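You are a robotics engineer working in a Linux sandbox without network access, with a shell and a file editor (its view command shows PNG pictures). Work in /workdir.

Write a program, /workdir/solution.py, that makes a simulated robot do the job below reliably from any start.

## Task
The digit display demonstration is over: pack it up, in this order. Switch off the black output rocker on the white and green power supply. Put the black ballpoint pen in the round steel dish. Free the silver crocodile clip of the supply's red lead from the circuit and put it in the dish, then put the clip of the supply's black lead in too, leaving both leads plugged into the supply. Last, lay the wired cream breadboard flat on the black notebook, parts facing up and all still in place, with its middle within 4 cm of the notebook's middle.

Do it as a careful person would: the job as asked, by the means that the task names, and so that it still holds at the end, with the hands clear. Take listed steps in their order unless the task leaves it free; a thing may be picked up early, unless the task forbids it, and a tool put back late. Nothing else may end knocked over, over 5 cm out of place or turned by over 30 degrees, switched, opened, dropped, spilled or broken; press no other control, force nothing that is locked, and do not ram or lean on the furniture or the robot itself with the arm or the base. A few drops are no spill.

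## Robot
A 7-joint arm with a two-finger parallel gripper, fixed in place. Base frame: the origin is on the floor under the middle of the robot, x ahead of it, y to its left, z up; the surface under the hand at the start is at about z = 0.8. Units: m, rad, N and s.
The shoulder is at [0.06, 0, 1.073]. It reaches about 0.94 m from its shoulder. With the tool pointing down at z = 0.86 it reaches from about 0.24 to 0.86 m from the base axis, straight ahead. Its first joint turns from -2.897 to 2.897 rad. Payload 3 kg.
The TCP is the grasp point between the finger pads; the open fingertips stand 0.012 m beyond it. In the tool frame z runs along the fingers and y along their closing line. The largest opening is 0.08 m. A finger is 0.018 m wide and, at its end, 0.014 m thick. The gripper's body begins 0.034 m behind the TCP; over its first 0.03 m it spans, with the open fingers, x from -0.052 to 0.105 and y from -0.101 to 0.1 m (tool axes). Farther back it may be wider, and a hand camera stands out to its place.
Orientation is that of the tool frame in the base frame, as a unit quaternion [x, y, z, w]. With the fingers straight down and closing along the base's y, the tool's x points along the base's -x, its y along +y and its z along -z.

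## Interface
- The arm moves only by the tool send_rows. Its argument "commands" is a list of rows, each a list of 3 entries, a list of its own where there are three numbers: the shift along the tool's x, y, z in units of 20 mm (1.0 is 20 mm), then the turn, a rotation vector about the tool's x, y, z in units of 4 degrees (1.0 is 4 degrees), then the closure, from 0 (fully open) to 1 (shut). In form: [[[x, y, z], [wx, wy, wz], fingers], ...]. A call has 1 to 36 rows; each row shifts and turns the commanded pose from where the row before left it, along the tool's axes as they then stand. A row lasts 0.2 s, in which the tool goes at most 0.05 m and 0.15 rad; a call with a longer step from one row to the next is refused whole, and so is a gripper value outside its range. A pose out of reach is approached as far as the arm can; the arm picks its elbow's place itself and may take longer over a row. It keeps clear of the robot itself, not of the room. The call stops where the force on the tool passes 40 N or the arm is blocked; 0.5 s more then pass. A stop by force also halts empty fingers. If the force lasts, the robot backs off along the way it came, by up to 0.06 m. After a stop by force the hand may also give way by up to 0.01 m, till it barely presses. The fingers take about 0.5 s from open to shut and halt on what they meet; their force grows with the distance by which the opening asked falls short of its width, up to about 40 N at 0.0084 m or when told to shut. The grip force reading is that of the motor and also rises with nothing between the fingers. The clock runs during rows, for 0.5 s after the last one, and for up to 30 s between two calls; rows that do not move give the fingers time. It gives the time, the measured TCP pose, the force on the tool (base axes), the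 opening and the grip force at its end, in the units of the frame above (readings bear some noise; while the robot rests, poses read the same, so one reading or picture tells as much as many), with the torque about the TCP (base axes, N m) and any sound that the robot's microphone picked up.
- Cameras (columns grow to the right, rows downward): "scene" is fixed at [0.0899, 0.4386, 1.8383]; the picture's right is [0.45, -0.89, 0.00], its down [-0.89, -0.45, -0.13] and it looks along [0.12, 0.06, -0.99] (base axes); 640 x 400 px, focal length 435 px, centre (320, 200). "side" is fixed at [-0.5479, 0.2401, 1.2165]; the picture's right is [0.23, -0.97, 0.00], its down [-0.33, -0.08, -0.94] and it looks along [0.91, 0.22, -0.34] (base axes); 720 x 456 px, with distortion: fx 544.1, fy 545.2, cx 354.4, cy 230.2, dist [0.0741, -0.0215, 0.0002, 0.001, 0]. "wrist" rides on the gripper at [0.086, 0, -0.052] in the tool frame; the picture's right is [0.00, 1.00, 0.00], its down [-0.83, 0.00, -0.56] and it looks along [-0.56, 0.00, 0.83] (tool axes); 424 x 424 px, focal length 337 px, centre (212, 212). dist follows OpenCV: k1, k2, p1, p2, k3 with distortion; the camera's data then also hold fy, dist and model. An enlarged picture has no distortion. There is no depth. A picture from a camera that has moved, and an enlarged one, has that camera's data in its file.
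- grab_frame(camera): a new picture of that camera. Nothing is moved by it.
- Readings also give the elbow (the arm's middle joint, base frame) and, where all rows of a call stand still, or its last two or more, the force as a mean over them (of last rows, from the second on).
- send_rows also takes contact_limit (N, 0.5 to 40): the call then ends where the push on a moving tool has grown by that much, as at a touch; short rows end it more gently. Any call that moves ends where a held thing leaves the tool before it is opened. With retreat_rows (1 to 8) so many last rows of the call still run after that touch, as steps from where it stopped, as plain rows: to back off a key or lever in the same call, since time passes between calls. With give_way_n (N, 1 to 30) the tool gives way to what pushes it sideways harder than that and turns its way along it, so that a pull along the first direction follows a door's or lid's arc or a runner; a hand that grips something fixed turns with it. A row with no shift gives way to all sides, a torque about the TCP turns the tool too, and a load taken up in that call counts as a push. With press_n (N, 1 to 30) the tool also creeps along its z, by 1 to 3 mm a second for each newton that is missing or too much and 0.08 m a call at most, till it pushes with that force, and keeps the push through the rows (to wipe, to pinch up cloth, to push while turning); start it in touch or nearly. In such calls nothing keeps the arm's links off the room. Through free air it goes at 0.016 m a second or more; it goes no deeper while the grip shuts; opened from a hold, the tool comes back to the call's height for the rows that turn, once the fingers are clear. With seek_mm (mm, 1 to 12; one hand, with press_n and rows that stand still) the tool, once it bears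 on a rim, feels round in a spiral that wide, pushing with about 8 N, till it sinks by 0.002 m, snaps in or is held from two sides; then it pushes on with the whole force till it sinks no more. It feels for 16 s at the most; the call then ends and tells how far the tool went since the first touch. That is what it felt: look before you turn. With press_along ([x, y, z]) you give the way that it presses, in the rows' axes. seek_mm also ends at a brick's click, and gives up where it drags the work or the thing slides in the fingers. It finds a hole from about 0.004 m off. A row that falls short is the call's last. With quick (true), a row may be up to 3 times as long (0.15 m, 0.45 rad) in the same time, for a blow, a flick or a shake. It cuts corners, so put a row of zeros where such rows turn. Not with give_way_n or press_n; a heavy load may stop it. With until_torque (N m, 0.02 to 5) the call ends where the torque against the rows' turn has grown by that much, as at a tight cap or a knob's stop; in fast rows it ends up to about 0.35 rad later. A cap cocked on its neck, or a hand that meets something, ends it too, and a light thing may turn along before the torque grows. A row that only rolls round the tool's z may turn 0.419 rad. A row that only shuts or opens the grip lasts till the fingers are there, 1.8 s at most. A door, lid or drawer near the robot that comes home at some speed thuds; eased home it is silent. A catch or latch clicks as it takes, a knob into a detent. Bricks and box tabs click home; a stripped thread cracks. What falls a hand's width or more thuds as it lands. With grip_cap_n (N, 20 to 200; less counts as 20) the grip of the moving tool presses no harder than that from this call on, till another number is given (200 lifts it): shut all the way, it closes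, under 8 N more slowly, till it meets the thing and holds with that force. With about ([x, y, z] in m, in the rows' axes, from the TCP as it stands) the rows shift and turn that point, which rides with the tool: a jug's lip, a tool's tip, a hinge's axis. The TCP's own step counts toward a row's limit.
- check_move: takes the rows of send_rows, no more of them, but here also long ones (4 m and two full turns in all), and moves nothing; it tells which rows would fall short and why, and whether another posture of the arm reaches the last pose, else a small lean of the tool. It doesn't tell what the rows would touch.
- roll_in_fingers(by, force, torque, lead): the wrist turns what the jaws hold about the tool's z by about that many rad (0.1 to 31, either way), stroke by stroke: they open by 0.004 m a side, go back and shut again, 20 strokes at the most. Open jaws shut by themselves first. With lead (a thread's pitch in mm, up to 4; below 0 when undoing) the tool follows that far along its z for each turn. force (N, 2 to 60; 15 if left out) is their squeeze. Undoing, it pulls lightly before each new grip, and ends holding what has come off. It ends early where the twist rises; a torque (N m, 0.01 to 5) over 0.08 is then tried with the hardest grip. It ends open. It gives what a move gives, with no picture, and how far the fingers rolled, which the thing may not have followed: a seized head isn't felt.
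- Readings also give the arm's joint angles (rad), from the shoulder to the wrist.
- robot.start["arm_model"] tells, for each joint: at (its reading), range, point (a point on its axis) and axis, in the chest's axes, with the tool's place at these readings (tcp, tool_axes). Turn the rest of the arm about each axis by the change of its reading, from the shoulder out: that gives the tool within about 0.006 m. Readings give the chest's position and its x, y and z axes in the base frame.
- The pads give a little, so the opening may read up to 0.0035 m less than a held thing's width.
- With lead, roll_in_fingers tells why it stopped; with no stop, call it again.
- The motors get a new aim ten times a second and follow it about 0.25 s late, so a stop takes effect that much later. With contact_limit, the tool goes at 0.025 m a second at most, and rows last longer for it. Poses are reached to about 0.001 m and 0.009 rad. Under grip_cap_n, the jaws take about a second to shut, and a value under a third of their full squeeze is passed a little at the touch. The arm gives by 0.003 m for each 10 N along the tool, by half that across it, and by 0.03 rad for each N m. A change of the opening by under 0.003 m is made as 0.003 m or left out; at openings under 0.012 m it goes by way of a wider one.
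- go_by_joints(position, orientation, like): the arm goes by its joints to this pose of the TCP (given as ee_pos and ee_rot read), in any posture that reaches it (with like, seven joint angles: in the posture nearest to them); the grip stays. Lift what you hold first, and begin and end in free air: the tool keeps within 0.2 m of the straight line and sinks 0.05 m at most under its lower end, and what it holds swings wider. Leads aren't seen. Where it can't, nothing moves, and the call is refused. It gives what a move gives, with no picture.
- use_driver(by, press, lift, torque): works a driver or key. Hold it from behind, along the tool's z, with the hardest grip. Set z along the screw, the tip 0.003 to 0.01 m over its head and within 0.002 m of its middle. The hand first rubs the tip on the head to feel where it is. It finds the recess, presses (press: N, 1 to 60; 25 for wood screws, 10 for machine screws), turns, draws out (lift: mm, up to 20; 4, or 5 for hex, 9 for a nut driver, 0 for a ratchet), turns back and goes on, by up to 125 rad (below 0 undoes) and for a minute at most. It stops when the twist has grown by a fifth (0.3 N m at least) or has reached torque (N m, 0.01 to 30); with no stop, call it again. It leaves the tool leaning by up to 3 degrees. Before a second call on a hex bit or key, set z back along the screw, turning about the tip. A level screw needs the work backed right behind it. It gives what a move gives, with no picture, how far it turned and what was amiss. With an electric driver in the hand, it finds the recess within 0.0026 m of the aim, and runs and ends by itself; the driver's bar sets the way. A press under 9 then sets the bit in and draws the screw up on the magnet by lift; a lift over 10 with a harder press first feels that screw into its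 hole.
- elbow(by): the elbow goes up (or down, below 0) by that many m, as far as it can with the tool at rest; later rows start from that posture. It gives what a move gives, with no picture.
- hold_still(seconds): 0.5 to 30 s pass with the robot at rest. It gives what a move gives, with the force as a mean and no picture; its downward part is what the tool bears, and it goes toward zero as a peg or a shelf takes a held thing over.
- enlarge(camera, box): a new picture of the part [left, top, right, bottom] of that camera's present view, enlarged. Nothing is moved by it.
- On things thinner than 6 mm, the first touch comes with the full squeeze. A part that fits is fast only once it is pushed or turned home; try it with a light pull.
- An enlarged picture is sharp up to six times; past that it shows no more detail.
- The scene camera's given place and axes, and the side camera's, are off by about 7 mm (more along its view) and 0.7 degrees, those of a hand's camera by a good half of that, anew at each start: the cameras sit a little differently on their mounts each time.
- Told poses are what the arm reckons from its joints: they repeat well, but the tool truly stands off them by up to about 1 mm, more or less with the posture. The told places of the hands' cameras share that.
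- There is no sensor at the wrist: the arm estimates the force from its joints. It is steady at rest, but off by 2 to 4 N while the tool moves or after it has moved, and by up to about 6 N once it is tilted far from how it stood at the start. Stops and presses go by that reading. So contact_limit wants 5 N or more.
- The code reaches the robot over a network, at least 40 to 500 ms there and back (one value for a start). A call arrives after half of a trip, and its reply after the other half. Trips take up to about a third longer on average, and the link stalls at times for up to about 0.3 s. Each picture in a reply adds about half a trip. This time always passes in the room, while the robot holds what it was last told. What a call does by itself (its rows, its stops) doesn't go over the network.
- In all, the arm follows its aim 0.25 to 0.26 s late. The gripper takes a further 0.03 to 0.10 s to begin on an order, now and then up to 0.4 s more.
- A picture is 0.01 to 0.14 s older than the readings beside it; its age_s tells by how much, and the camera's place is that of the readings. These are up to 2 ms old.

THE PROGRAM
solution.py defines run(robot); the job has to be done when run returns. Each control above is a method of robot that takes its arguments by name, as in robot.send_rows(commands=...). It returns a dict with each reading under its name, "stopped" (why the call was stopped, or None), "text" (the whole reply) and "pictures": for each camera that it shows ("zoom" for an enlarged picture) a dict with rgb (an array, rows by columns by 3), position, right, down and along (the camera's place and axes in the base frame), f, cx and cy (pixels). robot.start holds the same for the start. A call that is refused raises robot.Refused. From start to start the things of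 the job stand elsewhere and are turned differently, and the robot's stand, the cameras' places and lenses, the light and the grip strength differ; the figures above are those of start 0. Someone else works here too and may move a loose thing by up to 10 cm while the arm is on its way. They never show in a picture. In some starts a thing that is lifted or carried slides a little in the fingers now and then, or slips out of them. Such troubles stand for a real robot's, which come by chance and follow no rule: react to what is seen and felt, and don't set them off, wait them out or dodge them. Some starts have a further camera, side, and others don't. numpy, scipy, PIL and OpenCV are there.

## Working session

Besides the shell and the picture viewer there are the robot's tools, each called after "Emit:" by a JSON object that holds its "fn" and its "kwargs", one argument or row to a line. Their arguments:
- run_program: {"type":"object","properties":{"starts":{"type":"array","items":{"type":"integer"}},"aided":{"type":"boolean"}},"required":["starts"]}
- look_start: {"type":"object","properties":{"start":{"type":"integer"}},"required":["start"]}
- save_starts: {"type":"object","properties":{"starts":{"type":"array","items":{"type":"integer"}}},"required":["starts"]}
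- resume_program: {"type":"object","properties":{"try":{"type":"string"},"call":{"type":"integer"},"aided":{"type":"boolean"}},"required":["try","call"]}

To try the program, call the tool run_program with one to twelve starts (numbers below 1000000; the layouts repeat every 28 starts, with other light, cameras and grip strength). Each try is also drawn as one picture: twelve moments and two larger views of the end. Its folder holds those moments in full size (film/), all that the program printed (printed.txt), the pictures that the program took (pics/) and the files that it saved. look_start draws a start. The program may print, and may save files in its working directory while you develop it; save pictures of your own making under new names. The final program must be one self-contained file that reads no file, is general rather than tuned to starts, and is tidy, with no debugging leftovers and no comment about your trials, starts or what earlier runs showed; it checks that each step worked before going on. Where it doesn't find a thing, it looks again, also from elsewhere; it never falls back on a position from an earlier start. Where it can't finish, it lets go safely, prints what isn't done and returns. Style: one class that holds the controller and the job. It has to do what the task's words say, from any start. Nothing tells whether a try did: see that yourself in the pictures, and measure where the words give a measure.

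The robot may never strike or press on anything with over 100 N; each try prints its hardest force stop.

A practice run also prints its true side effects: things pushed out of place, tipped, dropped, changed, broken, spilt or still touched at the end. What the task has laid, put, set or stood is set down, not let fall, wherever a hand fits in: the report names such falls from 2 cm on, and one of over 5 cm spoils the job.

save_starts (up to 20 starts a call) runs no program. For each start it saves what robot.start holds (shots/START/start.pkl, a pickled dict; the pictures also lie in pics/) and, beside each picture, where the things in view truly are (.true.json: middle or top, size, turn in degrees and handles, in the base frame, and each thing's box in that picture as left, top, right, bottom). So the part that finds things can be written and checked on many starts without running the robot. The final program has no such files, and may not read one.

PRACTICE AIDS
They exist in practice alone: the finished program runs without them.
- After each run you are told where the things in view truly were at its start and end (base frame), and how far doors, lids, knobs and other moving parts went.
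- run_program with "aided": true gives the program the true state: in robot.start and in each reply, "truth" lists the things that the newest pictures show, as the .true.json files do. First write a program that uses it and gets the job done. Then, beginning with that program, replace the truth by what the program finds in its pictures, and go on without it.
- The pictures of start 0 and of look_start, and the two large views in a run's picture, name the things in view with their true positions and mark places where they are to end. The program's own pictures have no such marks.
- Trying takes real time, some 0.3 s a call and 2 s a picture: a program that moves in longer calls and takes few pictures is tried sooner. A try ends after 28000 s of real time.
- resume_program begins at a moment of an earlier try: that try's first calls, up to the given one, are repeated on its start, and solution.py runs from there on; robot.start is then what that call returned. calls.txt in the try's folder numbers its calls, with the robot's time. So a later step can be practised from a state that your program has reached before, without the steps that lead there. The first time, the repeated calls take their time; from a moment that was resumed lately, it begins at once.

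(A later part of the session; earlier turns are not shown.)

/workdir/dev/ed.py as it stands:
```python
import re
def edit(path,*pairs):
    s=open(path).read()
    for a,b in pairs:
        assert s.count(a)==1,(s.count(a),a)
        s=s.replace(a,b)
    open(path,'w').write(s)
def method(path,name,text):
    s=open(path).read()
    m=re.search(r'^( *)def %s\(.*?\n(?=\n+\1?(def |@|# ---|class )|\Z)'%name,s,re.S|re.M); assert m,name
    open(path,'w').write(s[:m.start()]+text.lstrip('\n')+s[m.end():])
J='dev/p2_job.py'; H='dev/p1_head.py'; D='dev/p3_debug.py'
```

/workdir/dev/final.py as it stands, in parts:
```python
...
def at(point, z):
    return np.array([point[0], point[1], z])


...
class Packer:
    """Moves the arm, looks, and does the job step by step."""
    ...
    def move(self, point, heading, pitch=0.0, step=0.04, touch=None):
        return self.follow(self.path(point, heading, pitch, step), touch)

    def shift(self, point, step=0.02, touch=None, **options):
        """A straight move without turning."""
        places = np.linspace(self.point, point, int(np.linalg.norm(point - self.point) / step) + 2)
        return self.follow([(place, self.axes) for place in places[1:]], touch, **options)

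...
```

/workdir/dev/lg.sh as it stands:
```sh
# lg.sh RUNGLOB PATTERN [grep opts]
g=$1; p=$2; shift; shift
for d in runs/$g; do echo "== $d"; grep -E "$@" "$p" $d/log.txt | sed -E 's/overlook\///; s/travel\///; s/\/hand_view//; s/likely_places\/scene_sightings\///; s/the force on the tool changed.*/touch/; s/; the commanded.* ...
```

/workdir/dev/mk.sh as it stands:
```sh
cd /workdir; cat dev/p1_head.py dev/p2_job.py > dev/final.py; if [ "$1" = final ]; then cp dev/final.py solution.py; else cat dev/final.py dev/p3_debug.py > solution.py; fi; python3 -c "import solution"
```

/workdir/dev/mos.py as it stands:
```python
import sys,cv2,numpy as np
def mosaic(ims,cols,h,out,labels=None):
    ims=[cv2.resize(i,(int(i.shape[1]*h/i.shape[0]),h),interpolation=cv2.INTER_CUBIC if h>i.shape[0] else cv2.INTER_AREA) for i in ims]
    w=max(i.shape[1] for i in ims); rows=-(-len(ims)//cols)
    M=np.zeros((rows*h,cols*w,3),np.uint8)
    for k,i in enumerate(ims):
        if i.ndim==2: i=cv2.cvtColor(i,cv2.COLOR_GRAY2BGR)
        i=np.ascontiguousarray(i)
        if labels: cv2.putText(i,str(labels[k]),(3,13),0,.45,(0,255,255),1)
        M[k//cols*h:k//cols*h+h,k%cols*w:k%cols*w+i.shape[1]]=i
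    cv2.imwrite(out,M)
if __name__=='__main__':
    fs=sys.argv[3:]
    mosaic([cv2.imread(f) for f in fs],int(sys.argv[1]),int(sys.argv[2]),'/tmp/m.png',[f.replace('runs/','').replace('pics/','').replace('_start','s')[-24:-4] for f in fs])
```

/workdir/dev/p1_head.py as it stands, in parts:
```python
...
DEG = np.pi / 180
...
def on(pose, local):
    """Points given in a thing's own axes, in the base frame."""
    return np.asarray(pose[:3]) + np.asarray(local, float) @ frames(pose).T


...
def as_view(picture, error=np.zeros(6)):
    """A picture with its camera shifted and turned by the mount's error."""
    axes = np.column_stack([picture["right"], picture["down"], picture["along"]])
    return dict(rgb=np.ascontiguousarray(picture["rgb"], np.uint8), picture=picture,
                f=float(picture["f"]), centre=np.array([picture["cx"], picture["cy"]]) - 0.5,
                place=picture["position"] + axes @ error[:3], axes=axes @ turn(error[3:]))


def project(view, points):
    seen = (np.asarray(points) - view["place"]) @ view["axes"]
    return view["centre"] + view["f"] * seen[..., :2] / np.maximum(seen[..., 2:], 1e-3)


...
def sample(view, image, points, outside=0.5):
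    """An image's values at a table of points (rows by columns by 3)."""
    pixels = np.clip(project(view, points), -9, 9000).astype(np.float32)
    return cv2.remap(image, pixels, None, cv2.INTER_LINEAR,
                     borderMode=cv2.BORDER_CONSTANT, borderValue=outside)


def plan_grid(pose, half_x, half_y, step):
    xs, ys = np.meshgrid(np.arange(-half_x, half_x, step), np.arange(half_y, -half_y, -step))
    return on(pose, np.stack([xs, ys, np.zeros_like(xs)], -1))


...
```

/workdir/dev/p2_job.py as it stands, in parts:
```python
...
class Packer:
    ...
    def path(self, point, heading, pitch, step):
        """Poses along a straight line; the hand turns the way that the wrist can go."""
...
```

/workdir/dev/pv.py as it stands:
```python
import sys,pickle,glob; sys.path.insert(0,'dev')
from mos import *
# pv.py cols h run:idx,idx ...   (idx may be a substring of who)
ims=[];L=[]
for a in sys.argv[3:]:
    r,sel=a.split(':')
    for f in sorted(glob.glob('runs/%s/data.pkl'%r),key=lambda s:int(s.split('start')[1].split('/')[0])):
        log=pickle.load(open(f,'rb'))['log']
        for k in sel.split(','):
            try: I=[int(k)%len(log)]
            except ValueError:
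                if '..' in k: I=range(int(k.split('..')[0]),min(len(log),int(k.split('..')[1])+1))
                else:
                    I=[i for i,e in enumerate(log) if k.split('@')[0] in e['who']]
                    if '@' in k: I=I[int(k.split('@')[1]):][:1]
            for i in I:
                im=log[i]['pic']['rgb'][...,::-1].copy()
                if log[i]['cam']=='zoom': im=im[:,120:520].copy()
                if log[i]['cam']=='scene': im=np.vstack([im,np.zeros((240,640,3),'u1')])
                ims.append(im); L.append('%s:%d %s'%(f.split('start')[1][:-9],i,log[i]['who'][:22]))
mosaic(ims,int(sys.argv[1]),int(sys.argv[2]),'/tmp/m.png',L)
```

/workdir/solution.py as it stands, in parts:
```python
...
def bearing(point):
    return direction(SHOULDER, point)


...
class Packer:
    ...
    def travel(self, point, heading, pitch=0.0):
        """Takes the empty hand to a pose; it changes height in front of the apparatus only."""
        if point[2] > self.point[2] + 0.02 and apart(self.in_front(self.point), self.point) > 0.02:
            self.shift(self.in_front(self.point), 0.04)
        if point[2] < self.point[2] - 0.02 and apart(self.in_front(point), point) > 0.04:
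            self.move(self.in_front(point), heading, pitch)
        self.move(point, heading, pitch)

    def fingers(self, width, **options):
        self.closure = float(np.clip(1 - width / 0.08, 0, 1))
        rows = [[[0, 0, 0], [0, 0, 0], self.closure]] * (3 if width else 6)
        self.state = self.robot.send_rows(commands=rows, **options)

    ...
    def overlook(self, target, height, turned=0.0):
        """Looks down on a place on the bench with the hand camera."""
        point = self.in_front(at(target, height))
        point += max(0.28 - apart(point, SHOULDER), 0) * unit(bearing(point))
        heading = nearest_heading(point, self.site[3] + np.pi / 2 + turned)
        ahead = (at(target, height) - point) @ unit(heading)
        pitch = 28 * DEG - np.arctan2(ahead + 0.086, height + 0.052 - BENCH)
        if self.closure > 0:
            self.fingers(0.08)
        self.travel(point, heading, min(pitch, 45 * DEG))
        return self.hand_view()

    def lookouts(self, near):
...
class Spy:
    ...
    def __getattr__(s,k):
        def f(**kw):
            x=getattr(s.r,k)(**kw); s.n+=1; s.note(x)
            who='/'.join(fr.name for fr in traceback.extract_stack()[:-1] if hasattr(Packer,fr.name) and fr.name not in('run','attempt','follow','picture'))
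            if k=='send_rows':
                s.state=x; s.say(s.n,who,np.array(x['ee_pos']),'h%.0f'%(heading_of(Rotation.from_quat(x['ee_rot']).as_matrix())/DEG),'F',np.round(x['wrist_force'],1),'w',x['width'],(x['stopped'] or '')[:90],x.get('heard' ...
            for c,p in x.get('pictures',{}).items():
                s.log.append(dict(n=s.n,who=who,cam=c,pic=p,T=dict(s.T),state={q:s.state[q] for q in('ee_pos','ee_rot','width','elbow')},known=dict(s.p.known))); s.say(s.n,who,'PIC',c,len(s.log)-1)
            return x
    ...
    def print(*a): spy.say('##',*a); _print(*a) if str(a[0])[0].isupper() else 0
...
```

View /tmp/m.png

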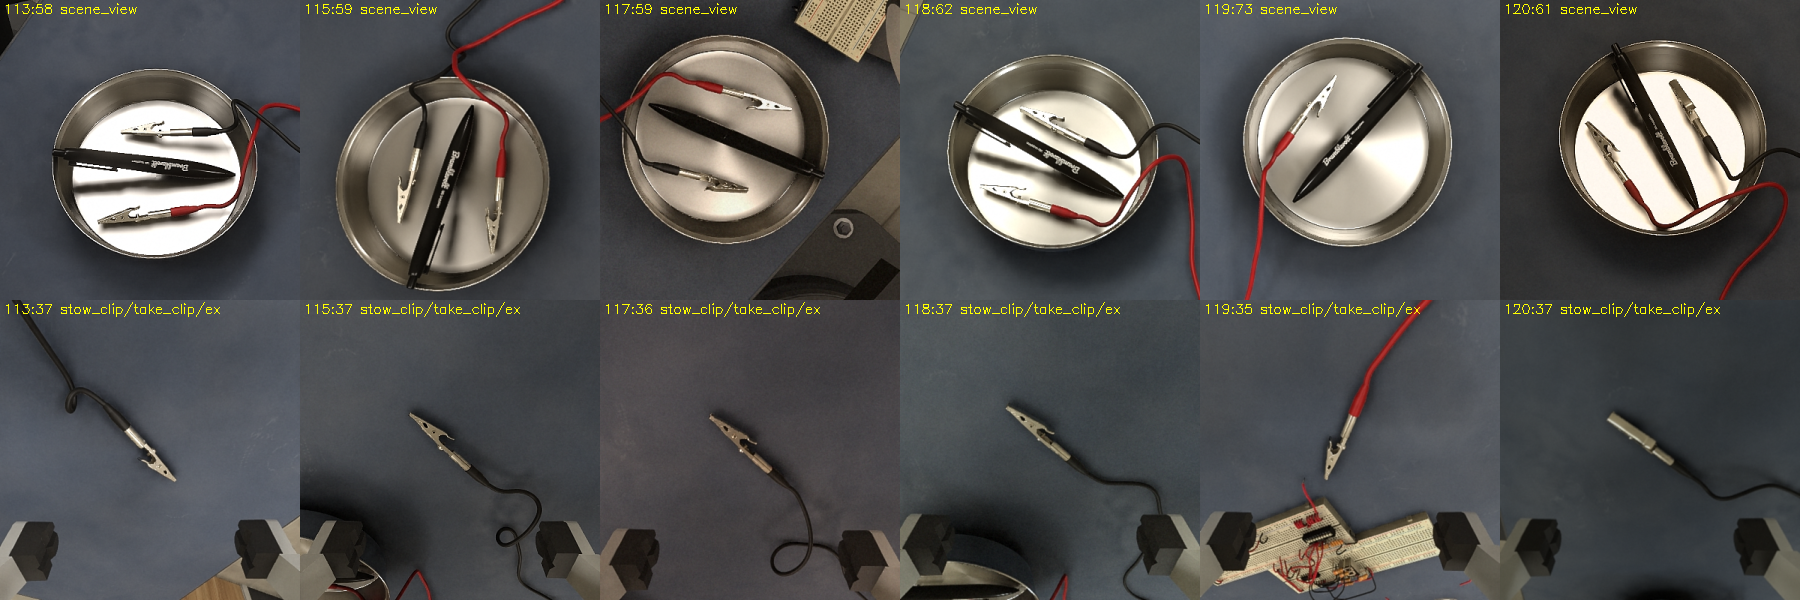

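```bash
cd /workdir && sh dev/lg.sh '014_start119' '^(7[0-9]|8[0-9]|14[7-9]|15[0-9]|16[0-9]) |examined black|grip black' | grep -v PIC | head -40; sed -n 156,160p runs/014_start119/calls.txt | cut -c1-600;  python3 dev/pv.py 4 450 '014_start119:lay_aside/take_clip/examine,26,27'
```

```text
== runs/014_start119
70 stow_pen/in_dish/find/move [0.287 0.398 0.9603] h90 F [0.2 0.3 0.9] w 0.0799 
72 stow_pen/in_dish/move [0.2894 0.3995 0.9603] h89 F [-0.2 0.4 1.5] w 0.0799 
76 lay_aside/take_clip/find/move [0.1269 0.559 0.9589] h90 F [-0.5 0. -0.7] w 0.0799 
78 lay_aside/take_clip/examine/examine/move [0.1241 0.5589 0.8817] h-15 F [ 0.4 -0.3 0.7] w 0.0799 
79 lay_aside/take_clip/examine/examine/move [0.1264 0.6792 0.8811] h-15 F [-0.4 -0.2 0.2] w 0.0799 
81 lay_aside/take_clip/examine/examine/move [0.1266 0.6798 0.8829] h77 F [ 0.3 -0.4 1.4] w 0.0799 
 examined black clip [0.1258 0.678 0.8059 0.4744 0.0293] 0.94 err [1.2 0.5 1.9]
## grip black clip [0.1258 0.678 0.8059 0.4744 0.0293] -1 -0.026 15 8 3
83 lay_aside/take_clip/fingers [0.1268 0.6798 0.883 ] h77 F [ 0.3 -0.2 1.3] w 0.0259 
84 lay_aside/take_clip/grasp/move [0.1029 0.6659 0.8833] h-138 F [0.6 0.3 0.3] w 0.0259 
85 lay_aside/take_clip/grasp/move [0.1014 0.6673 0.8337] h-138 F [0.5 0.1 1.2] w 0.0259 
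86 lay_aside/take_clip/grasp/move [0.1027 0.666 0.8134] h-138 F [-1.4 0.2 0.3] w 0.0259 
87 lay_aside/take_clip/grasp/fingers [0.1024 0.6661 0.8137] h-138 F [-0.7 -0.5 0.5] w 0.0056 
88 lay_aside/take_clip/shift [0.0532 0.6404 0.8163] h-138 F [2. 0.9 0.8] w 0.0056 
89 lay_aside/take_clip/shift [0.0535 0.6397 0.8694] h-138 F [ 1.5 -0.5 -0.4] w 0.0056 
147 stow_clip/in_dish/move [0.2887 0.3977 0.9602] h90 F [1.2 0.3 0.3] w 0.0799 
149 stow_clip/in_dish/find/move [0.2898 0.3976 0.9603] h90 F [0.5 0. 1.1] w 0.0799 
151 stow_clip/take_clip/find/move [-0.1099 0.3862 0.9611] h90 F [1.1 0.4 0.1] w 0.0799 
153 stow_clip/take_clip/examine/examine/move [-0.1201 0.3703 0.8959] h-176 F [0.1 0.7 0.4] w 0.0799 
155 stow_clip/take_clip/examine/examine/move [-0.1197 0.3695 0.8903] h-135 F [ 1. 0.8 -0.4] w 0.0799 
 examined black clip [-0.1225 0.3648 0.806 4.3532 -0.1037] 0.89 err [4.4 0.1 0.4]
## grip black clip [-0.1225 0.3648 0.806 4.3532 -0.1037] -1 0.013 -4 0 3
157 stow_clip/take_clip/fingers [-0.1197 0.3695 0.8903] h-135 F [ 1.1 0.6 -0.5] w 0.0259 
158 stow_clip/take_clip/grasp/move [-0.1197 0.3695 0.8903] h-135 F [ 1.1 0.6 -0.5] w 0.0259 
159 stow_clip/take_clip/grasp/move [-0.1197 0.3695 0.8903] h-135 F [ 1. 0.7 -0.5] w 0.0259 
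160 stow_clip/take_clip/grasp/move [-0.1197 0.3695 0.8903] h-135 F [ 1. 0.6 -0.5] w 0.0259 
161 let_go/release/fingers [-0.1197 0.3695 0.8903] h-135 F [ 1. 0.7 -0.4] w 0.0459 
162 let_go/release/shift [-0.1197 0.3695 0.8903] h-135 F [ 1. 0.7 -0.4] w 0.0459 
163 stow_clip/in_dish/find/fingers [-0.1197 0.3695 0.8903] h-135 F [ 0.9 0.7 -0.5] w 0.0799 
164 stow_clip/in_dish/find/move [0.2867 0.3977 0.9602] h90 F [0. 0.2 0.1] w 0.0799 
166 stow_clip/take_clip/find/move [-0.1231 0.3632 0.9591] h90 F [ 1.2 0.8 -0.8] w 0.0799 
168 stow_clip/take_clip/examine/examine/move [-0.1212 0.3669 0.8992] h82 F [ 0.3 -0.1 -0.1] w 0.0799 
 examined black clip [-0.121 0.3662 0.8073 4.3815 -0.0398] 0.97 err [2.6 0.9 1.4]
## grip black clip [-0.121 0.3662 0.8073 4.3815 -0.0398] -1 0.013 -4 0 3
 examined black clip [-0.1211 0.3655 0.8072 4.37 -0.0723] 0.95 err [3.2 1.1 1.5]
## grip black clip [-0.1211 0.3655 0.8072 4.37 -0.0723] -1 0.013 -4 0 3
 examined black clip [-0.1208 0.3665 0.8068 4.372 -0.0304] 0.97 err [2.3 1. 0.8]
## grip black clip [-0.1208 0.3665 0.8068 4.372 -0.0304] -1 0.013 -4 0 3
 examined black clip [-0.1214 0.3674 0.8062 4.4139 0.0188] 0.98 err [1.6 0.1 0.1]
156 311.6 s grab_frame
157 315.8 s send_rows
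158 316.8 s send_rows
159 317.8 s send_rows
160 318.8 s send_rows
```

View /tmp/m.png

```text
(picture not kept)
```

```bash
cd /workdir && cat dev/final.py > solution.py && cat >> solution.py <<'E'
def run(robot):
    p=Packer(robot); print(robot.start['text'][:900]); print([k for k in robot.start])
    p.shift(at(p.point,.83)); print(p.state['text'][:700])
    print(robot.check_move(commands=[[[0,0,3],[0,0,0],0]])['text'])
E
```

```text
(no output)
```

Emit:
{"fn": "resume_program", "kwargs": {
  "try": "014_start119",
  "call": 155
}}

```text
start 119: the program ran to its end; ended at 313 s after 2 calls; force stops 0; side effects: none; picture: runs/015_start119/film.png
truly, at the start (base frame, m): supply output switch middle [0.14, 0.794, 0.87], turned to 10.0 degrees (shut -10.0, open 10.0); ballpoint pen middle [0.434, 0.608, 0.811], turned -77.0 degrees; steel parts dish middle [0.289, 0.399, 0.821], turned -152.0 degrees; red lead alligator clip middle [0.377, 0.588, 0.803], turned -14.0 degrees; black lead alligator clip middle [0.125, 0.677, 0.804], turned -63.0 degrees; wired breadboard middle [0.435, 0.698, 0.804], turned 0.0 degrees; notebook middle [0.712, 0.345, 0.806], turned 37.0 degrees; pliers middle [-0.212, 0.63, 0.808], turned 80.0 degrees; red supply lead middle [0.162, 0.611, 0.814]; black supply lead middle [0.099, 0.687, 0.815]; supply mains switch middle [0.002, 0.794, 0.87], turned to 10.0 degrees (shut -10.0, open 10.0); red supply lead plug middle [0.053, 0.784, 0.874], turned 0.0 degrees
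truly, at the end (base frame, m): supply output switch middle [0.14, 0.794, 0.87], turned to -10.0 degrees (shut -10.0, open 10.0); ballpoint pen middle [0.291, 0.394, 0.829], turned -60.0 degrees; steel parts dish middle [0.289, 0.399, 0.821], turned -152.0 degrees; red lead alligator clip middle [0.317, 0.42, 0.821], turned -142.0 degrees; black lead alligator clip middle [-0.121, 0.369, 0.806], turned 161.0 degrees; wired breadboard middle [0.412, 0.69, 0.804], turned -12.0 degrees; notebook middle [0.712, 0.345, 0.806], turned 37.0 degrees; black lead clip jaw middle [-0.132, 0.35, 0.803], turned to -2.2 degrees (shut 0.0, open 21.0); black supply lead middle [-0.007, 0.58, 0.822]; pliers middle [-0.212, 0.63, 0.808], turned 80.0 degrees; red supply lead middle [0.123, 0.593, 0.822]; supply mains switch middle [0.002, 0.794, 0.87], turned to 10.0 degrees (shut -10.0, open 10.0)
truly, parts that move: supply output switch turns from -10 (shut) to 10 (open) degrees: 10 at the start, -10 to 10 on the way, -10 at the end; supply mains switch turns from -10 (shut) to 10 (open) degrees: 10 at the start, 10 to 10 on the way, 10 at the end; red lead clip jaw turns from 0 (shut) to 21 (open) degrees: 0.1 at the start, -2.2 to 18.4 on the way, -2.2 at the end; calculator one key slides from 0 (shut) to 2 (open) mm: -0 at the start, -0 to -0 on the way, -0 at the end; calculator clear key slides from 0 (shut) to 2 (open) mm: -0 at the start, -0 to -0 on the way, -0 at the end; calculator four key slides from 0 (shut) to 2 (open) mm: -0 at the start, -0 to -0 on the way, -0 at the end; calculator seven key slides from 0 (shut) to 2 (open) mm: -0 at the start, -0 to -0 on the way, -0 at the end; black lead clip jaw turns from 0 (shut) to 21 (open) degrees: -2.2 at the start, -2.2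 to -2.2 on the way, -2.2 at the end
t: 311.4
ee_pos: [-0.1197, 0.3695, 0.8903]
ee_rot: [0.923, 0.384, 0.005, -0.002]
wrist_force: [1.0, 0.8, -0.4]
ft_torque: [-0.08, 0.16, 0.06]
width: 0.0799
finger_force: 0.1
joint angles: [2.859, -0.086, -0.857, 2.691, -0.154, 0.508, -1.791]
elbow: [0.0521, 0.0671, 1.3919]
out of reach, approached as far as the arm can: row 7 (row 7: the arm would meet the robot's body; short by 0.001 m and 0.122 rad)
joints allow a turn about the tool's z of: [0.0, 0.0]
chest position: [-0.0001, -0.0, 1.0731]
chest axes: [[1.0, 0.0, 0.0], [0.0, 1.0, 0.0], [0.0, 0.0, 1.0]]
['stopped', 'text', 't', 'ee_pos', 'ee_rot', 'wrist_force', 'ft_torque', 'width', 'finger_force', 'joint angles', 'elbow', 'out of reach, approached as far as the arm can', "joints allow a turn about the tool's z of", 'chest position', 'chest axes', 'pictures', 'arm_model']
t: 312.3
ee_pos: [-0.1197, 0.3695, 0.8903]
ee_rot: [0.923, 0.384, 0.005, -0.002]
wrist_force: [1.0, 0.7, -0.5]
ft_torque: [-0.07, 0.15, 0.07]
width: 0.0799
finger_force: 0.1
joint angles: [2.859, -0.086, -0.857, 2.691, -0.154, 0.508, -1.791]
elbow: [0.0521, 0.0671, 1.3919]
out of reach, approached as far as the arm can: row 1 (row 1: the arm would meet the robot's body; short by 0.015 m and 0.0 rad)
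joints allow a turn about the tool's z of: [0.0, 0.0]
chest position: [-0.0001, -0.0, 1.0731]
chest axes: [[1.0, 0.0, 0.0], [0.0, 1.0, 0.0], [0.0, 0.0, 1.0]]
would fall short: row 1 (row 1: the arm would meet the robot's body; short by 0.06 m and 0.0 rad; another posture of the arm reaches the last pose)
```

```bash
cd /workdir && cat > /tmp/v.py <<'E'
import sys; sys.path.insert(0,'dev')
from t_dish import *
ims=[];L=[];done=set()
for d in sorted(glob.glob('shots/*'),key=lambda s:int(s[6:])):
    k=int(d[6:])%28
    if k in done: continue
    done.add(k)
    s=pickle.load(open(d+'/start.pkl','rb')); T={t['name']:t for f in glob.glob(d+'/pics/*.true.json') for t in json.load(open(f))['things']}
    b=T['wired breadboard']; B=np.array([*b['centre'],b['yaw']*DEG,0]); v=as_view(s['pictures']['scene'])
    im=v['rgb'][...,::-1]; im=(255*(im/255.)**.6).astype('u1').copy()
    cv2.circle(im,tuple(project(v,on(B,(-.55,-.325,0))).astype(int).tolist()),10,(0,255,0),3)
    ims.append(im); L.append('%d %s'%(k,v['place'][:2].round(2)))
mosaic(ims,7,170,'/tmp/m.png',L)
E
python3 /tmp/v.py
```

```text
(no output)
```

View /tmp/m.png

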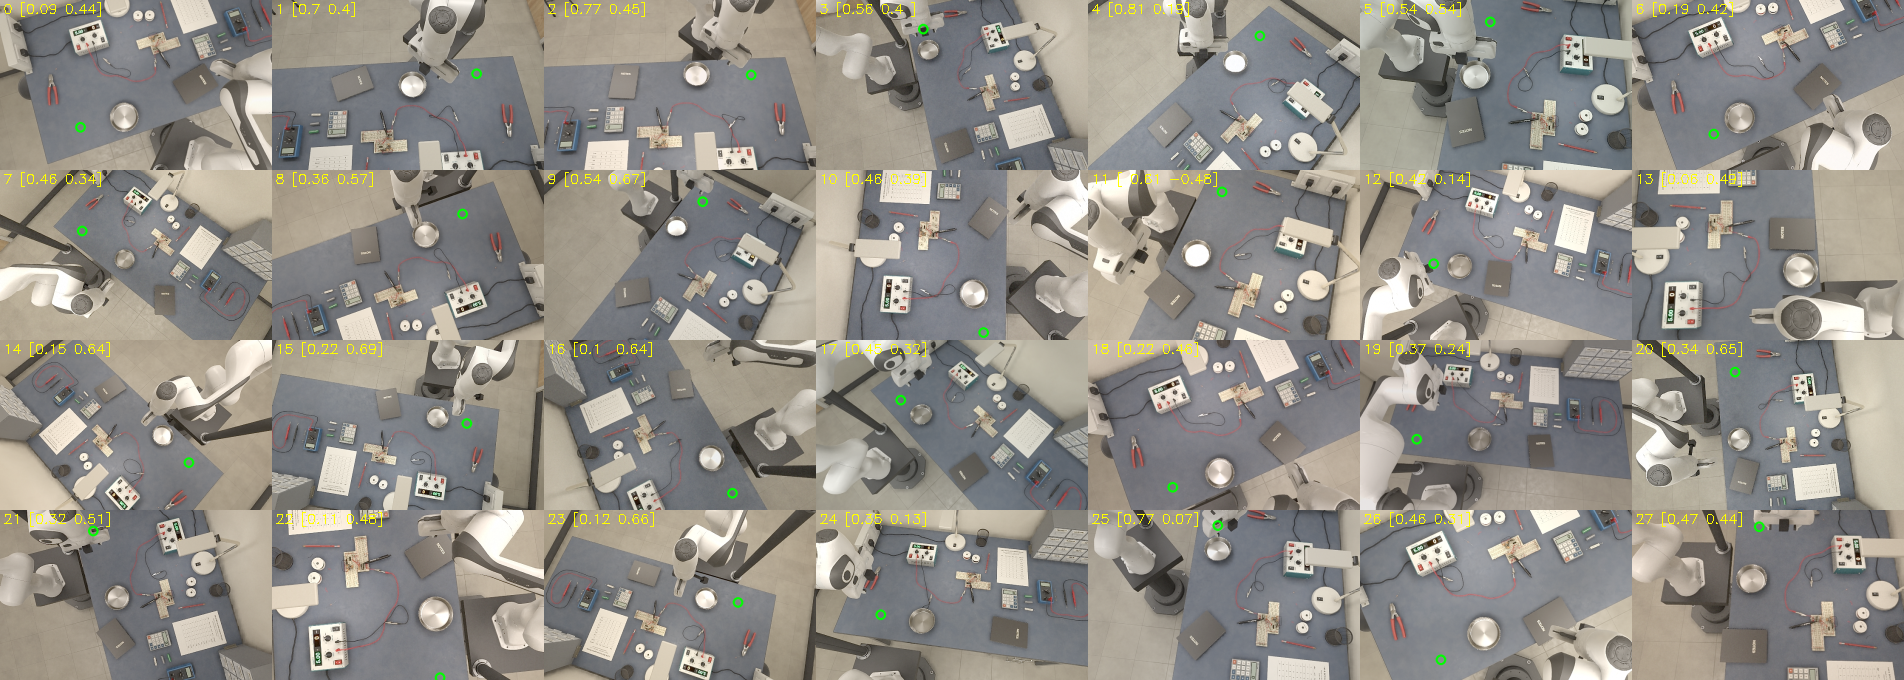

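```bash
cd /workdir && cat dev/final.py > solution.py && cat >> solution.py <<'E'
def run(robot):
    p=Packer(robot); p.move(np.array([.15,.55,.88]),90*DEG); out=open('probe.txt','w')
    for h in (0,66,150,246):
        p.move(np.array([.1,.56,.83]),h*DEG); print('heading',h,p.state['joint angles'],file=out)
        for y in np.arange(.56,.29,-.04):
            s='%.2f '%y
            for x in np.arange(-.32,.01,.04):
                d=(np.array([x,y,.815])-p.point)@p.axes/.02/10
                t=robot.check_move(commands=[[d.tolist(),[0,0,0],0]]*10)['text']; s+=' B' if 'body' in t else ' ?' if 'short' in t else ' .'
            print(s,file=out)
E
python3 - <<'E'
import pickle,glob,numpy as np
for d in sorted(glob.glob('shots/*'),key=lambda s:int(s[6:]))[:40]:
    s=pickle.load(open(d+'/start.pkl','rb')); print(d[6:],np.round(s['pictures']['side']['position'],2).tolist() if 'side' in s['pictures'] else '-',end=' | ')
E
```

```text
0 [-0.55, 0.24, 1.22] | 1 [0.92, -0.6, 1.14] | 2 [1.36, 0.08, 1.23] | 3 [1.2, 0.43, 1.27] | 4 [1.1, -0.49, 1.14] | 5 [1.03, 0.22, 1.13] | 6 [1.11, 0.63, 1.22] | 7 [1.26, 0.19, 1.13] | 8 [-0.34, 0.96, 1.23] | 9 [0.88, -0.22, 1.19] | 10 [0.86, -0.57, 1.14] | 11 [0.76, -0.98, 1.15] | 12 [1.32, 0.15, 1.26] | 13 [-0.56, 0.53, 1.18] | 14 [-0.5, 0.31, 1.2] | 15 [1.07, 0.77, 1.18] | 16 [1.19, 0.75, 1.13] | 17 [-0.36, 1.01, 1.33] | 18 [1.14, 0.49, 1.25] | 19 [1.18, 0.44, 1.23] | 20 [1.11, 0.37, 1.27] | 21 [1.11, 0.25, 1.15] | 22 [-0.5, 0.78, 1.33] | 23 [-0.49, 0.23, 1.33] | 24 [0.81, -0.25, 1.27] | 25 [0.84, -0.49, 1.32] | 26 [1.49, -0.39, 1.43] | 27 [-0.54, 0.84, 1.24] | 28 [0.43, -0.37, 1.32] | 29 [0.7, -0.63, 1.31] | 30 [-0.04, 0.82, 1.1] | 31 [0.77, -0.25, 1.35] | 32 [0.78, -0.64, 1.28] | 33 [1.05, 0.56, 1.24] | 34 [1.29, 1.02, 1.47] | 35 [1.24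, 0.17, 1.22] | 36 [1.15, 0.32, 1.27] | 37 [1.16, 0.43, 1.35] | 38 [-0.08, 0.82, 1.28] | 39 [0.89, 0.45, 1.29] | 
```

Emit:
{"fn": "resume_program", "kwargs": {
  "try": "014_start119",
  "call": 155
}}

```text
start 119: the program ran to its end; ended at 403 s after 257 calls; force stops 0; side effects: none; picture: runs/016_start119/film.png
truly, at the start (base frame, m): supply output switch middle [0.14, 0.794, 0.87], turned to 10.0 degrees (shut -10.0, open 10.0); ballpoint pen middle [0.434, 0.608, 0.811], turned -77.0 degrees; steel parts dish middle [0.289, 0.399, 0.821], turned -152.0 degrees; red lead alligator clip middle [0.377, 0.588, 0.803], turned -14.0 degrees; black lead alligator clip middle [0.125, 0.677, 0.804], turned -63.0 degrees; wired breadboard middle [0.435, 0.698, 0.804], turned 0.0 degrees; notebook middle [0.712, 0.345, 0.806], turned 37.0 degrees; pliers middle [-0.212, 0.63, 0.808], turned 80.0 degrees; red supply lead middle [0.162, 0.611, 0.814]; black supply lead middle [0.099, 0.687, 0.815]; supply mains switch middle [0.002, 0.794, 0.87], turned to 10.0 degrees (shut -10.0, open 10.0); red supply lead plug middle [0.053, 0.784, 0.874], turned 0.0 degrees
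truly, at the end (base frame, m): supply output switch middle [0.14, 0.794, 0.87], turned to -10.0 degrees (shut -10.0, open 10.0); ballpoint pen middle [0.291, 0.394, 0.829], turned -60.0 degrees; steel parts dish middle [0.289, 0.399, 0.821], turned -152.0 degrees; red lead alligator clip middle [0.317, 0.42, 0.821], turned -142.0 degrees; black lead alligator clip middle [-0.121, 0.369, 0.806], turned 161.0 degrees; wired breadboard middle [0.412, 0.69, 0.804], turned -12.0 degrees; notebook middle [0.712, 0.345, 0.806], turned 37.0 degrees; red supply lead middle [0.123, 0.593, 0.822]; black supply lead middle [-0.007, 0.58, 0.822]; black supply lead plug middle [0.087, 0.784, 0.874], turned -3.0 degrees; red supply lead plug middle [0.053, 0.784, 0.874], turned 0.0 degrees; supply mains switch middle [0.002, 0.794, 0.87], turned to 10.0 degrees (shut -10.0, open 10.0); current limit selector middle [0.104, 0.831, 0.873], turned to 80.0 degrees (shut 0.0, open 120.0); voltage selector middle [0.036, 0.831, 0.873], turned to 80.0 degrees (shut 0.0, open 160.0); bench power supply middle [0.07, 0.84, 0.834], turned 0.0 degrees; ten-way switch block middle [0.379, 0.669, 0.81], turned -12.0 degrees
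truly, parts that move: supply output switch turns from -10 (shut) to 10 (open) degrees: 10 at the start, -10 to 10 on the way, -10 at the end; supply mains switch turns from -10 (shut) to 10 (open) degrees: 10 at the start, 10 to 10 on the way, 10 at the end; black lead clip jaw turns from 0 (shut) to 21 (open) degrees: -2.2 at the start, -2.2 to -2.2 on the way, -2.2 at the end; current limit selector turns from 0 (shut) to 120 (open) degrees: 80 at the start, 80 to 80 on the way, 80 at the end; voltage selector turns from 0 (shut) to 160 (open) degrees: 80 at the start, 80 to 80 on the way, 80 at the end
```

```bash
cd /workdir && cat runs/016_start119/probe.txt
```

```text
heading 0 [2.215, 0.564, -0.693, 2.149, 0.604, 0.628, 1.091]
0.56  B B B . . . . . .
0.52  B B B . . . . . .
0.48  B B B . . . . . .
0.44  B B B . . . . . .
0.40  B B B B . . . . .
0.36  B B B B B B . . .
0.32  B B B B B B B . .
heading 66 [1.984, 0.485, -0.468, 2.162, 0.4, 0.574, 0.066]
0.56  . . . . . . . . .
0.52  . . . . . . . . .
0.48  . . . . . . . . .
0.44  . . . . . . . . .
0.40  . . . . . . . . .
0.36  . . . . . . . . .
0.32  . . B . . . . . .
heading 150 [1.712, 0.443, -0.204, 2.168, 0.168, 0.55, -1.23]
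0.56  . . . . . . . . .
0.52  . . . . . . . . .
0.48  . . . . . . . . .
0.44  . . . . . . . . .
0.40  . . . . . . . . .
0.36  . . . . . . . . .
0.32  . . . . . . . . .
heading 246 [1.379, 0.435, 0.115, 2.175, -0.086, 0.536, -2.74]
0.56  . . . . . . . . .
0.52  . . . . . . . . .
0.48  . . . . . . . . .
0.44  . . . . . . . . .
0.40  . . . . . . . . .
0.36  . . . . . . . . .
0.32  . . . . . . . . .
```

```bash
cd /workdir && cat > /tmp/v.py <<'E'
import sys; sys.path.insert(0,'dev')
from t_dish import *
ims=[]
for r,i in(('013_start103',31),('013_start108',26),('014_start119',-1),('014_start120',-1)):
    D=pickle.load(open('runs/%s/data.pkl'%r,'rb')); v=as_view(D['log'][i]['pic']); print(v['place'])
    g=plan_grid([0,.2,.76,0,0],.5,.5,.002); im=sample(v,v['rgb'],g,0)[...,::-1]; im=(255*(im/255.)**.6).astype('u1').copy()
    for k in range(0,500,50): im[k,::3]=(0,255,0); im[::3,k]=(0,255,0)
    cv2.circle(im,(250,350),5,(0,0,255),-1); ims.append(im)
mosaic(ims,4,450,'/tmp/m.png')
E
python3 /tmp/v.py
```

```text
[0.17   0.7544 1.783 ]
[0.3018 0.4832 1.8588]
[0.2907 0.5205 1.9379]
[0.3633 0.7513 1.8194]
```

View /tmp/m.png

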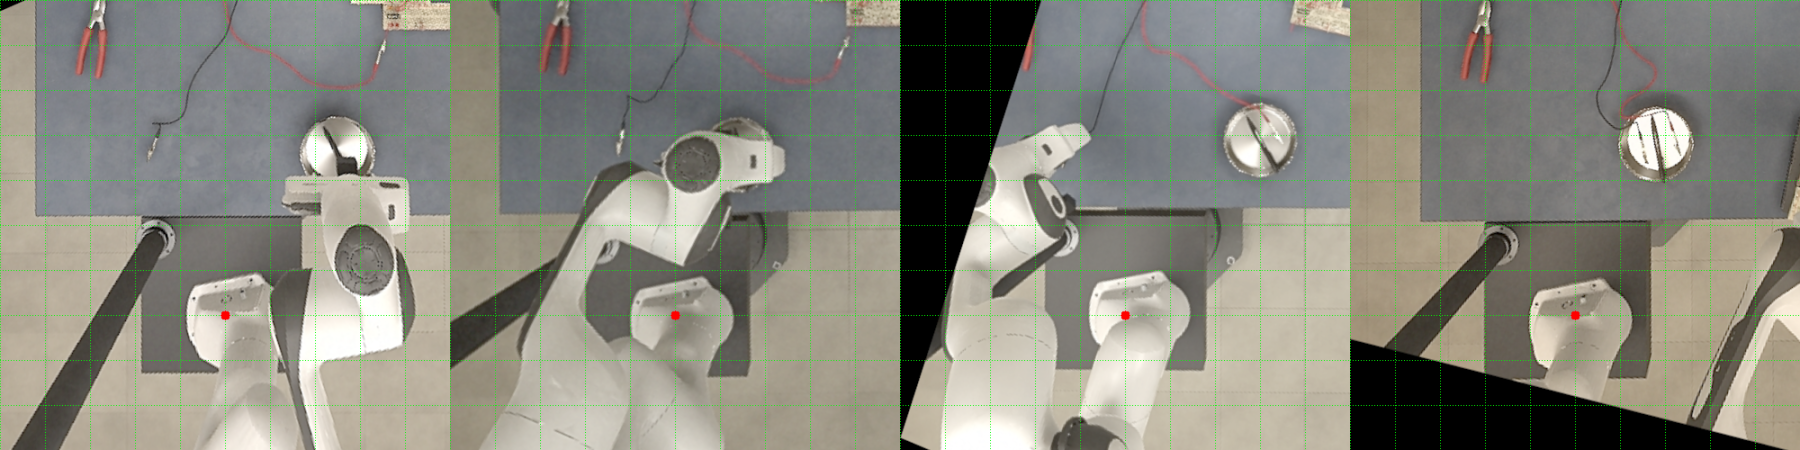

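```bash
cd /workdir && python3 - <<'E'
import sys; sys.path.insert(0,'dev')
from ed import *
edit(J,('''    def fingers(self''','''    def straighten(self):
        """Undoes the twist that the shoulder gathers, which would bring the arm up against itself."""
        joints = np.array(self.state["joint angles"])
        if abs(joints[2]) > 0.4:
            joints[[0, 2, 4]] = bearing(self.point), 0.0, 0.0
            with contextlib.suppress(self.robot.Refused):
                self.state = self.robot.go_by_joints(
                    position=self.state["ee_pos"], orientation=self.state["ee_rot"], like=joints.tolist())

    def fingers(self'''),
('''        self.travel(point, heading, min(pitch, 45 * DEG))
''','''        self.travel(point, heading, min(pitch, 45 * DEG))
        self.straighten()
'''))
edit(D,("if k=='send_rows':","if k in('send_rows','go_by_joints'):"),("x.get('heard') or '')","'q%.1f,%.1f'%tuple(x['joint angles'][0:3:2]),'SHORT '+x['out of reach, approached as far as the arm can'] if 'out of reach, approached as far as the arm can' in x else '')"))
E
sh dev/mk.sh final; cat >> solution.py <<'E'
def run(robot):
    p=Packer(robot); out=open('probe.txt','w')
    def say(w): print(w,p.point,p.state['joint angles'],p.state.get('out of reach, approached as far as the arm can',''),p.state['t'],file=out)
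    for st in (0,1):
      for x,y in ((-.12,.37),(-.2,.39),(-.24,.44)):
        p.move(np.array([.289,.398,.96]),90*DEG); say('dish')
        p.move(np.array([x,y,.96]),90*DEG); say('over')
        if st: p.straighten(); say('straight')
        for h in (184,276,66,20,112):
            p.move(np.array([x,y,.882]),h*DEG); say(h)
        p.move(np.array([x,y,.83]),66*DEG); say('down'); p.shift(np.array([x,y,.9]))
E
```

```text
(no output)
```

Emit:
{"fn": "resume_program", "kwargs": {
  "try": "014_start119",
  "call": 155
}}

```text
start 119: the program ran to its end; ended at 449 s after 57 calls; force stops 0; side effects: none; picture: runs/017_start119/film.png
truly, at the start (base frame, m): supply output switch middle [0.14, 0.794, 0.87], turned to 10.0 degrees (shut -10.0, open 10.0); ballpoint pen middle [0.434, 0.608, 0.811], turned -77.0 degrees; steel parts dish middle [0.289, 0.399, 0.821], turned -152.0 degrees; red lead alligator clip middle [0.377, 0.588, 0.803], turned -14.0 degrees; black lead alligator clip middle [0.125, 0.677, 0.804], turned -63.0 degrees; wired breadboard middle [0.435, 0.698, 0.804], turned 0.0 degrees; notebook middle [0.712, 0.345, 0.806], turned 37.0 degrees; pliers middle [-0.212, 0.63, 0.808], turned 80.0 degrees; red supply lead middle [0.162, 0.611, 0.814]; black supply lead middle [0.099, 0.687, 0.815]; supply mains switch middle [0.002, 0.794, 0.87], turned to 10.0 degrees (shut -10.0, open 10.0); red supply lead plug middle [0.053, 0.784, 0.874], turned 0.0 degrees
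truly, at the end (base frame, m): supply output switch middle [0.14, 0.794, 0.87], turned to -10.0 degrees (shut -10.0, open 10.0); ballpoint pen middle [0.291, 0.394, 0.829], turned -60.0 degrees; steel parts dish middle [0.289, 0.399, 0.821], turned -152.0 degrees; red lead alligator clip middle [0.317, 0.42, 0.821], turned -142.0 degrees; black lead alligator clip middle [-0.121, 0.369, 0.806], turned 161.0 degrees; wired breadboard middle [0.412, 0.69, 0.804], turned -12.0 degrees; notebook middle [0.712, 0.345, 0.806], turned 37.0 degrees; pliers middle [-0.212, 0.63, 0.808], turned 80.0 degrees; black supply lead middle [-0.007, 0.58, 0.822]; red supply lead middle [0.123, 0.593, 0.822]; bench power supply plug middle [-0.288, 0.85, 0.885], turned 90.0 degrees; bench power supply cord middle [-0.169, 0.843, 0.809]; supply mains switch middle [0.002, 0.794, 0.87], turned to 10.0 degrees (shut -10.0, open 10.0)
truly, parts that move: supply output switch turns from -10 (shut) to 10 (open) degrees: 10 at the start, -10 to 10 on the way, -10 at the end; supply mains switch turns from -10 (shut) to 10 (open) degrees: 10 at the start, 10 to 10 on the way, 10 at the end; black lead clip jaw turns from 0 (shut) to 21 (open) degrees: -2.2 at the start, -2.2 to -2.2 on the way, -2.2 at the end; calculator clear key slides from 0 (shut) to 2 (open) mm: -0 at the start, -0 to -0 on the way, -0 at the end; calculator one key slides from 0 (shut) to 2 (open) mm: -0 at the start, -0 to -0 on the way, -0 at the end; calculator four key slides from 0 (shut) to 2 (open) mm: -0 at the start, -0 to -0 on the way, -0 at the end; calculator zero key slides from 0 (shut) to 2 (open) mm: -0 at the start, -0 to -0 on the way, -0 at the end
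```

```bash
cd /workdir && cat runs/017_start119/probe.txt | sed -E 's/row [0-9]+ \(row [0-9]+: the arm would//; s/ +/ /g' | cut -c1-130
```

```text
dish [0.2882 0.3976 0.9604] [1.859, -0.141, -0.815, 2.498, -0.145, 0.749, -0.415] 315.9
over [-0.1187 0.3694 0.9585] [2.445, -0.257, -0.438, 2.653, -0.168, 0.73, 0.576] 320.2
184 [-0.1204 0.3703 0.8905] [2.78, -0.077, -0.775, 2.69, -0.106, 0.506, -0.929] meet the robot's body; short by 0.003 m and 0.052 
276 [-0.1208 0.3704 0.8853] [2.779, -0.054, -0.766, 2.688, -0.072, 0.492, -2.117] meet the robot's body; short by 0.001 m and 0.12
66 [-0.1208 0.3705 0.8853] [2.779, -0.054, -0.766, 2.688, -0.072, 0.492, -2.115] meet the robot's body; short by 0.0 m and 0.122 r
20 [-0.1208 0.3705 0.8853] [2.779, -0.054, -0.766, 2.688, -0.072, 0.492, -2.115] meet the robot's body; short by 0.0 m and 0.122 r
112 [-0.1208 0.3705 0.8853] [2.779, -0.054, -0.766, 2.688, -0.072, 0.492, -2.115] meet the robot's body; short by 0.0 m and 0.122 
down [-0.1208 0.3705 0.8853] [2.779, -0.054, -0.766, 2.688, -0.072, 0.492, -2.115] meet the robot's body; short by 0.002 m and 0.1
dish [0.2888 0.3986 0.9612] [1.716, -0.126, -0.67, 2.498, -0.117, 0.745, -0.435] 336.9
over [-0.1548 0.3894 0.9597] [2.705, -0.169, -0.637, 2.545, -0.152, 0.738, 0.618] meet the robot's body; short by 0.008 m and 0.0 
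184 [-0.1598 0.3896 0.9509] [2.803, -0.147, -0.728, 2.543, -0.15, 0.712, 0.433] meet the robot's body; short by 0.004 m and 0.07 r
276 [-0.1598 0.3895 0.9508] [2.803, -0.147, -0.728, 2.543, -0.15, 0.712, 0.426] meet the robot's body; short by 0.003 m and 0.122 
66 [-0.1598 0.3895 0.9508] [2.803, -0.147, -0.728, 2.543, -0.15, 0.712, 0.426] meet the robot's body; short by 0.016 m and 0.122 r
20 [-0.1598 0.3895 0.9508] [2.803, -0.147, -0.728, 2.543, -0.15, 0.712, 0.426] meet the robot's body; short by 0.007 m and 0.122 r
112 [-0.1598 0.3895 0.9508] [2.803, -0.147, -0.728, 2.543, -0.15, 0.712, 0.426] meet the robot's body; short by 0.04 m and 0.087 r
down [-0.1598 0.3895 0.9508] [2.803, -0.147, -0.728, 2.543, -0.15, 0.712, 0.426] meet the robot's body; short by 0.026 m and 0.122
dish [0.2882 0.3974 0.9593] [2.176, -0.225, -1.136, 2.496, -0.297, 0.763, -0.3] 352.8
over [-0.1736 0.434 0.9603] [2.477, -0.005, -0.41, 2.389, -0.009, 0.757, 0.499] meet the robot's body; short by 0.027 m and 0.0 ra
184 [-0.2393 0.4401 0.8825] [1.778, 0.272, 0.382, 2.283, -0.166, 0.614, -0.927] 361.2
276 [-0.2402 0.4401 0.882 ] [1.522, 0.316, 0.635, 2.276, -0.321, 0.63, -2.424] 364.6
66 [-0.2408 0.4403 0.882 ] [2.049, 0.257, 0.119, 2.283, -0.047, 0.604, 1.054] 371.2
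20 [-0.24 0.4401 0.8822] [2.136, 0.251, 0.033, 2.288, -0.019, 0.6, 1.833] 373.5
112 [-0.2397 0.4398 0.8821] [1.915, 0.26, 0.251, 2.285, -0.117, 0.609, 0.298] 377.1
down [-0.241 0.4399 0.8298] [2.04, 0.375, 0.12, 2.279, -0.091, 0.49, 1.082] 379.3
dish [0.2874 0.3981 0.9599] [1.466, -0.108, -0.417, 2.505, -0.063, 0.735, -0.475] 385.4
over [-0.1183 0.3695 0.9599] [2.41, -0.258, -0.401, 2.653, -0.152, 0.73, 0.562] 389.9
straight [-0.1183 0.3695 0.9599] [2.41, -0.258, -0.401, 2.653, -0.152, 0.73, 0.562] 389.9
184 [-0.1194 0.3703 0.8908] [2.742, -0.073, -0.737, 2.684, -0.091, 0.52, -0.944] meet the robot's body; short by 0.003 m and 0.052
276 [-0.1197 0.3699 0.8882] [2.862, -0.073, -0.859, 2.69, -0.12, 0.503, -1.552] meet the robot's body; short by 0.001 m and 0.122 
66 [-0.1196 0.3699 0.8882] [2.862, -0.073, -0.859, 2.69, -0.12, 0.503, -1.55] meet the robot's body; short by 0.0 m and 0.122 rad)
20 [-0.1196 0.3699 0.8882] [2.862, -0.073, -0.859, 2.69, -0.12, 0.503, -1.55] meet the robot's body; short by 0.0 m and 0.122 rad)
112 [-0.1196 0.3699 0.8882] [2.862, -0.073, -0.859, 2.69, -0.12, 0.503, -1.55] meet the robot's body; short by 0.0 m and 0.122 rad
down [-0.1196 0.3699 0.8882] [2.862, -0.073, -0.859, 2.69, -0.12, 0.503, -1.55] meet the robot's body; short by 0.003 m and 0.122 
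dish [0.2895 0.3973 0.9588] [1.868, -0.136, -0.826, 2.496, -0.147, 0.747, -0.412] 405.5
over [-0.1541 0.3903 0.9605] [2.67, -0.164, -0.606, 2.541, -0.134, 0.744, 0.604] meet the robot's body; short by 0.009 m and 0.0 r
straight [-0.1541 0.3903 0.9605] [2.67, -0.164, -0.606, 2.541, -0.134, 0.744, 0.604] meet the robot's body; short by 0.009 m and 0
184 [-0.1578 0.3902 0.9541] [2.777, -0.157, -0.705, 2.545, -0.161, 0.719, 0.494] meet the robot's body; short by 0.007 m and 0.122
276 [-0.1589 0.3902 0.9513] [2.784, -0.148, -0.71, 2.545, -0.152, 0.71, 0.358] meet the robot's body; short by 0.003 m and 0.122 r
66 [-0.1588 0.3902 0.9513] [2.784, -0.148, -0.71, 2.545, -0.152, 0.71, 0.36] meet the robot's body; short by 0.013 m and 0.122 rad
20 [-0.1588 0.3902 0.9513] [2.784, -0.148, -0.71, 2.545, -0.152, 0.71, 0.36] meet the robot's body; short by 0.007 m and 0.122 rad
112 [-0.1588 0.3902 0.9513] [2.784, -0.148, -0.71, 2.545, -0.152, 0.71, 0.36] meet the robot's body; short by 0.027 m and 0.035 ra
down [-0.1588 0.3902 0.9513] [2.784, -0.148, -0.71, 2.545, -0.152, 0.71, 0.36] meet the robot's body; short by 0.021 m and 0.122 r
dish [0.289 0.3984 0.9597] [2.145, -0.202, -1.105, 2.489, -0.258, 0.766, -0.335] 420.6
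over [-0.2409 0.4407 0.9569] [1.492, 0.143, 0.684, 2.244, -0.131, 0.796, 0.693] 425.9
straight [-0.2409 0.4407 0.9569] [1.492, 0.143, 0.684, 2.244, -0.131, 0.796, 0.693] 425.9
184 [-0.2397 0.4409 0.8819] [1.367, 0.361, 0.785, 2.272, -0.433, 0.646, -0.744] 429.7
276 [-0.2399 0.4392 0.882 ] [1.11, 0.511, 1.051, 2.248, -0.679, 0.744, -2.182] 433.1
66 [-0.2404 0.4394 0.882 ] [1.702, 0.283, 0.461, 2.279, -0.209, 0.62, 1.168] 439.7
20 [-0.2392 0.4396 0.8819] [1.812, 0.267, 0.351, 2.286, -0.164, 0.609, 1.936] 441.9
112 [-0.2406 0.4403 0.8818] [1.581, 0.304, 0.578, 2.278, -0.284, 0.623, 0.414] 445.3
down [-0.2399 0.4403 0.8296] [1.766, 0.405, 0.379, 2.272, -0.298, 0.511, 1.23] 447.5
```

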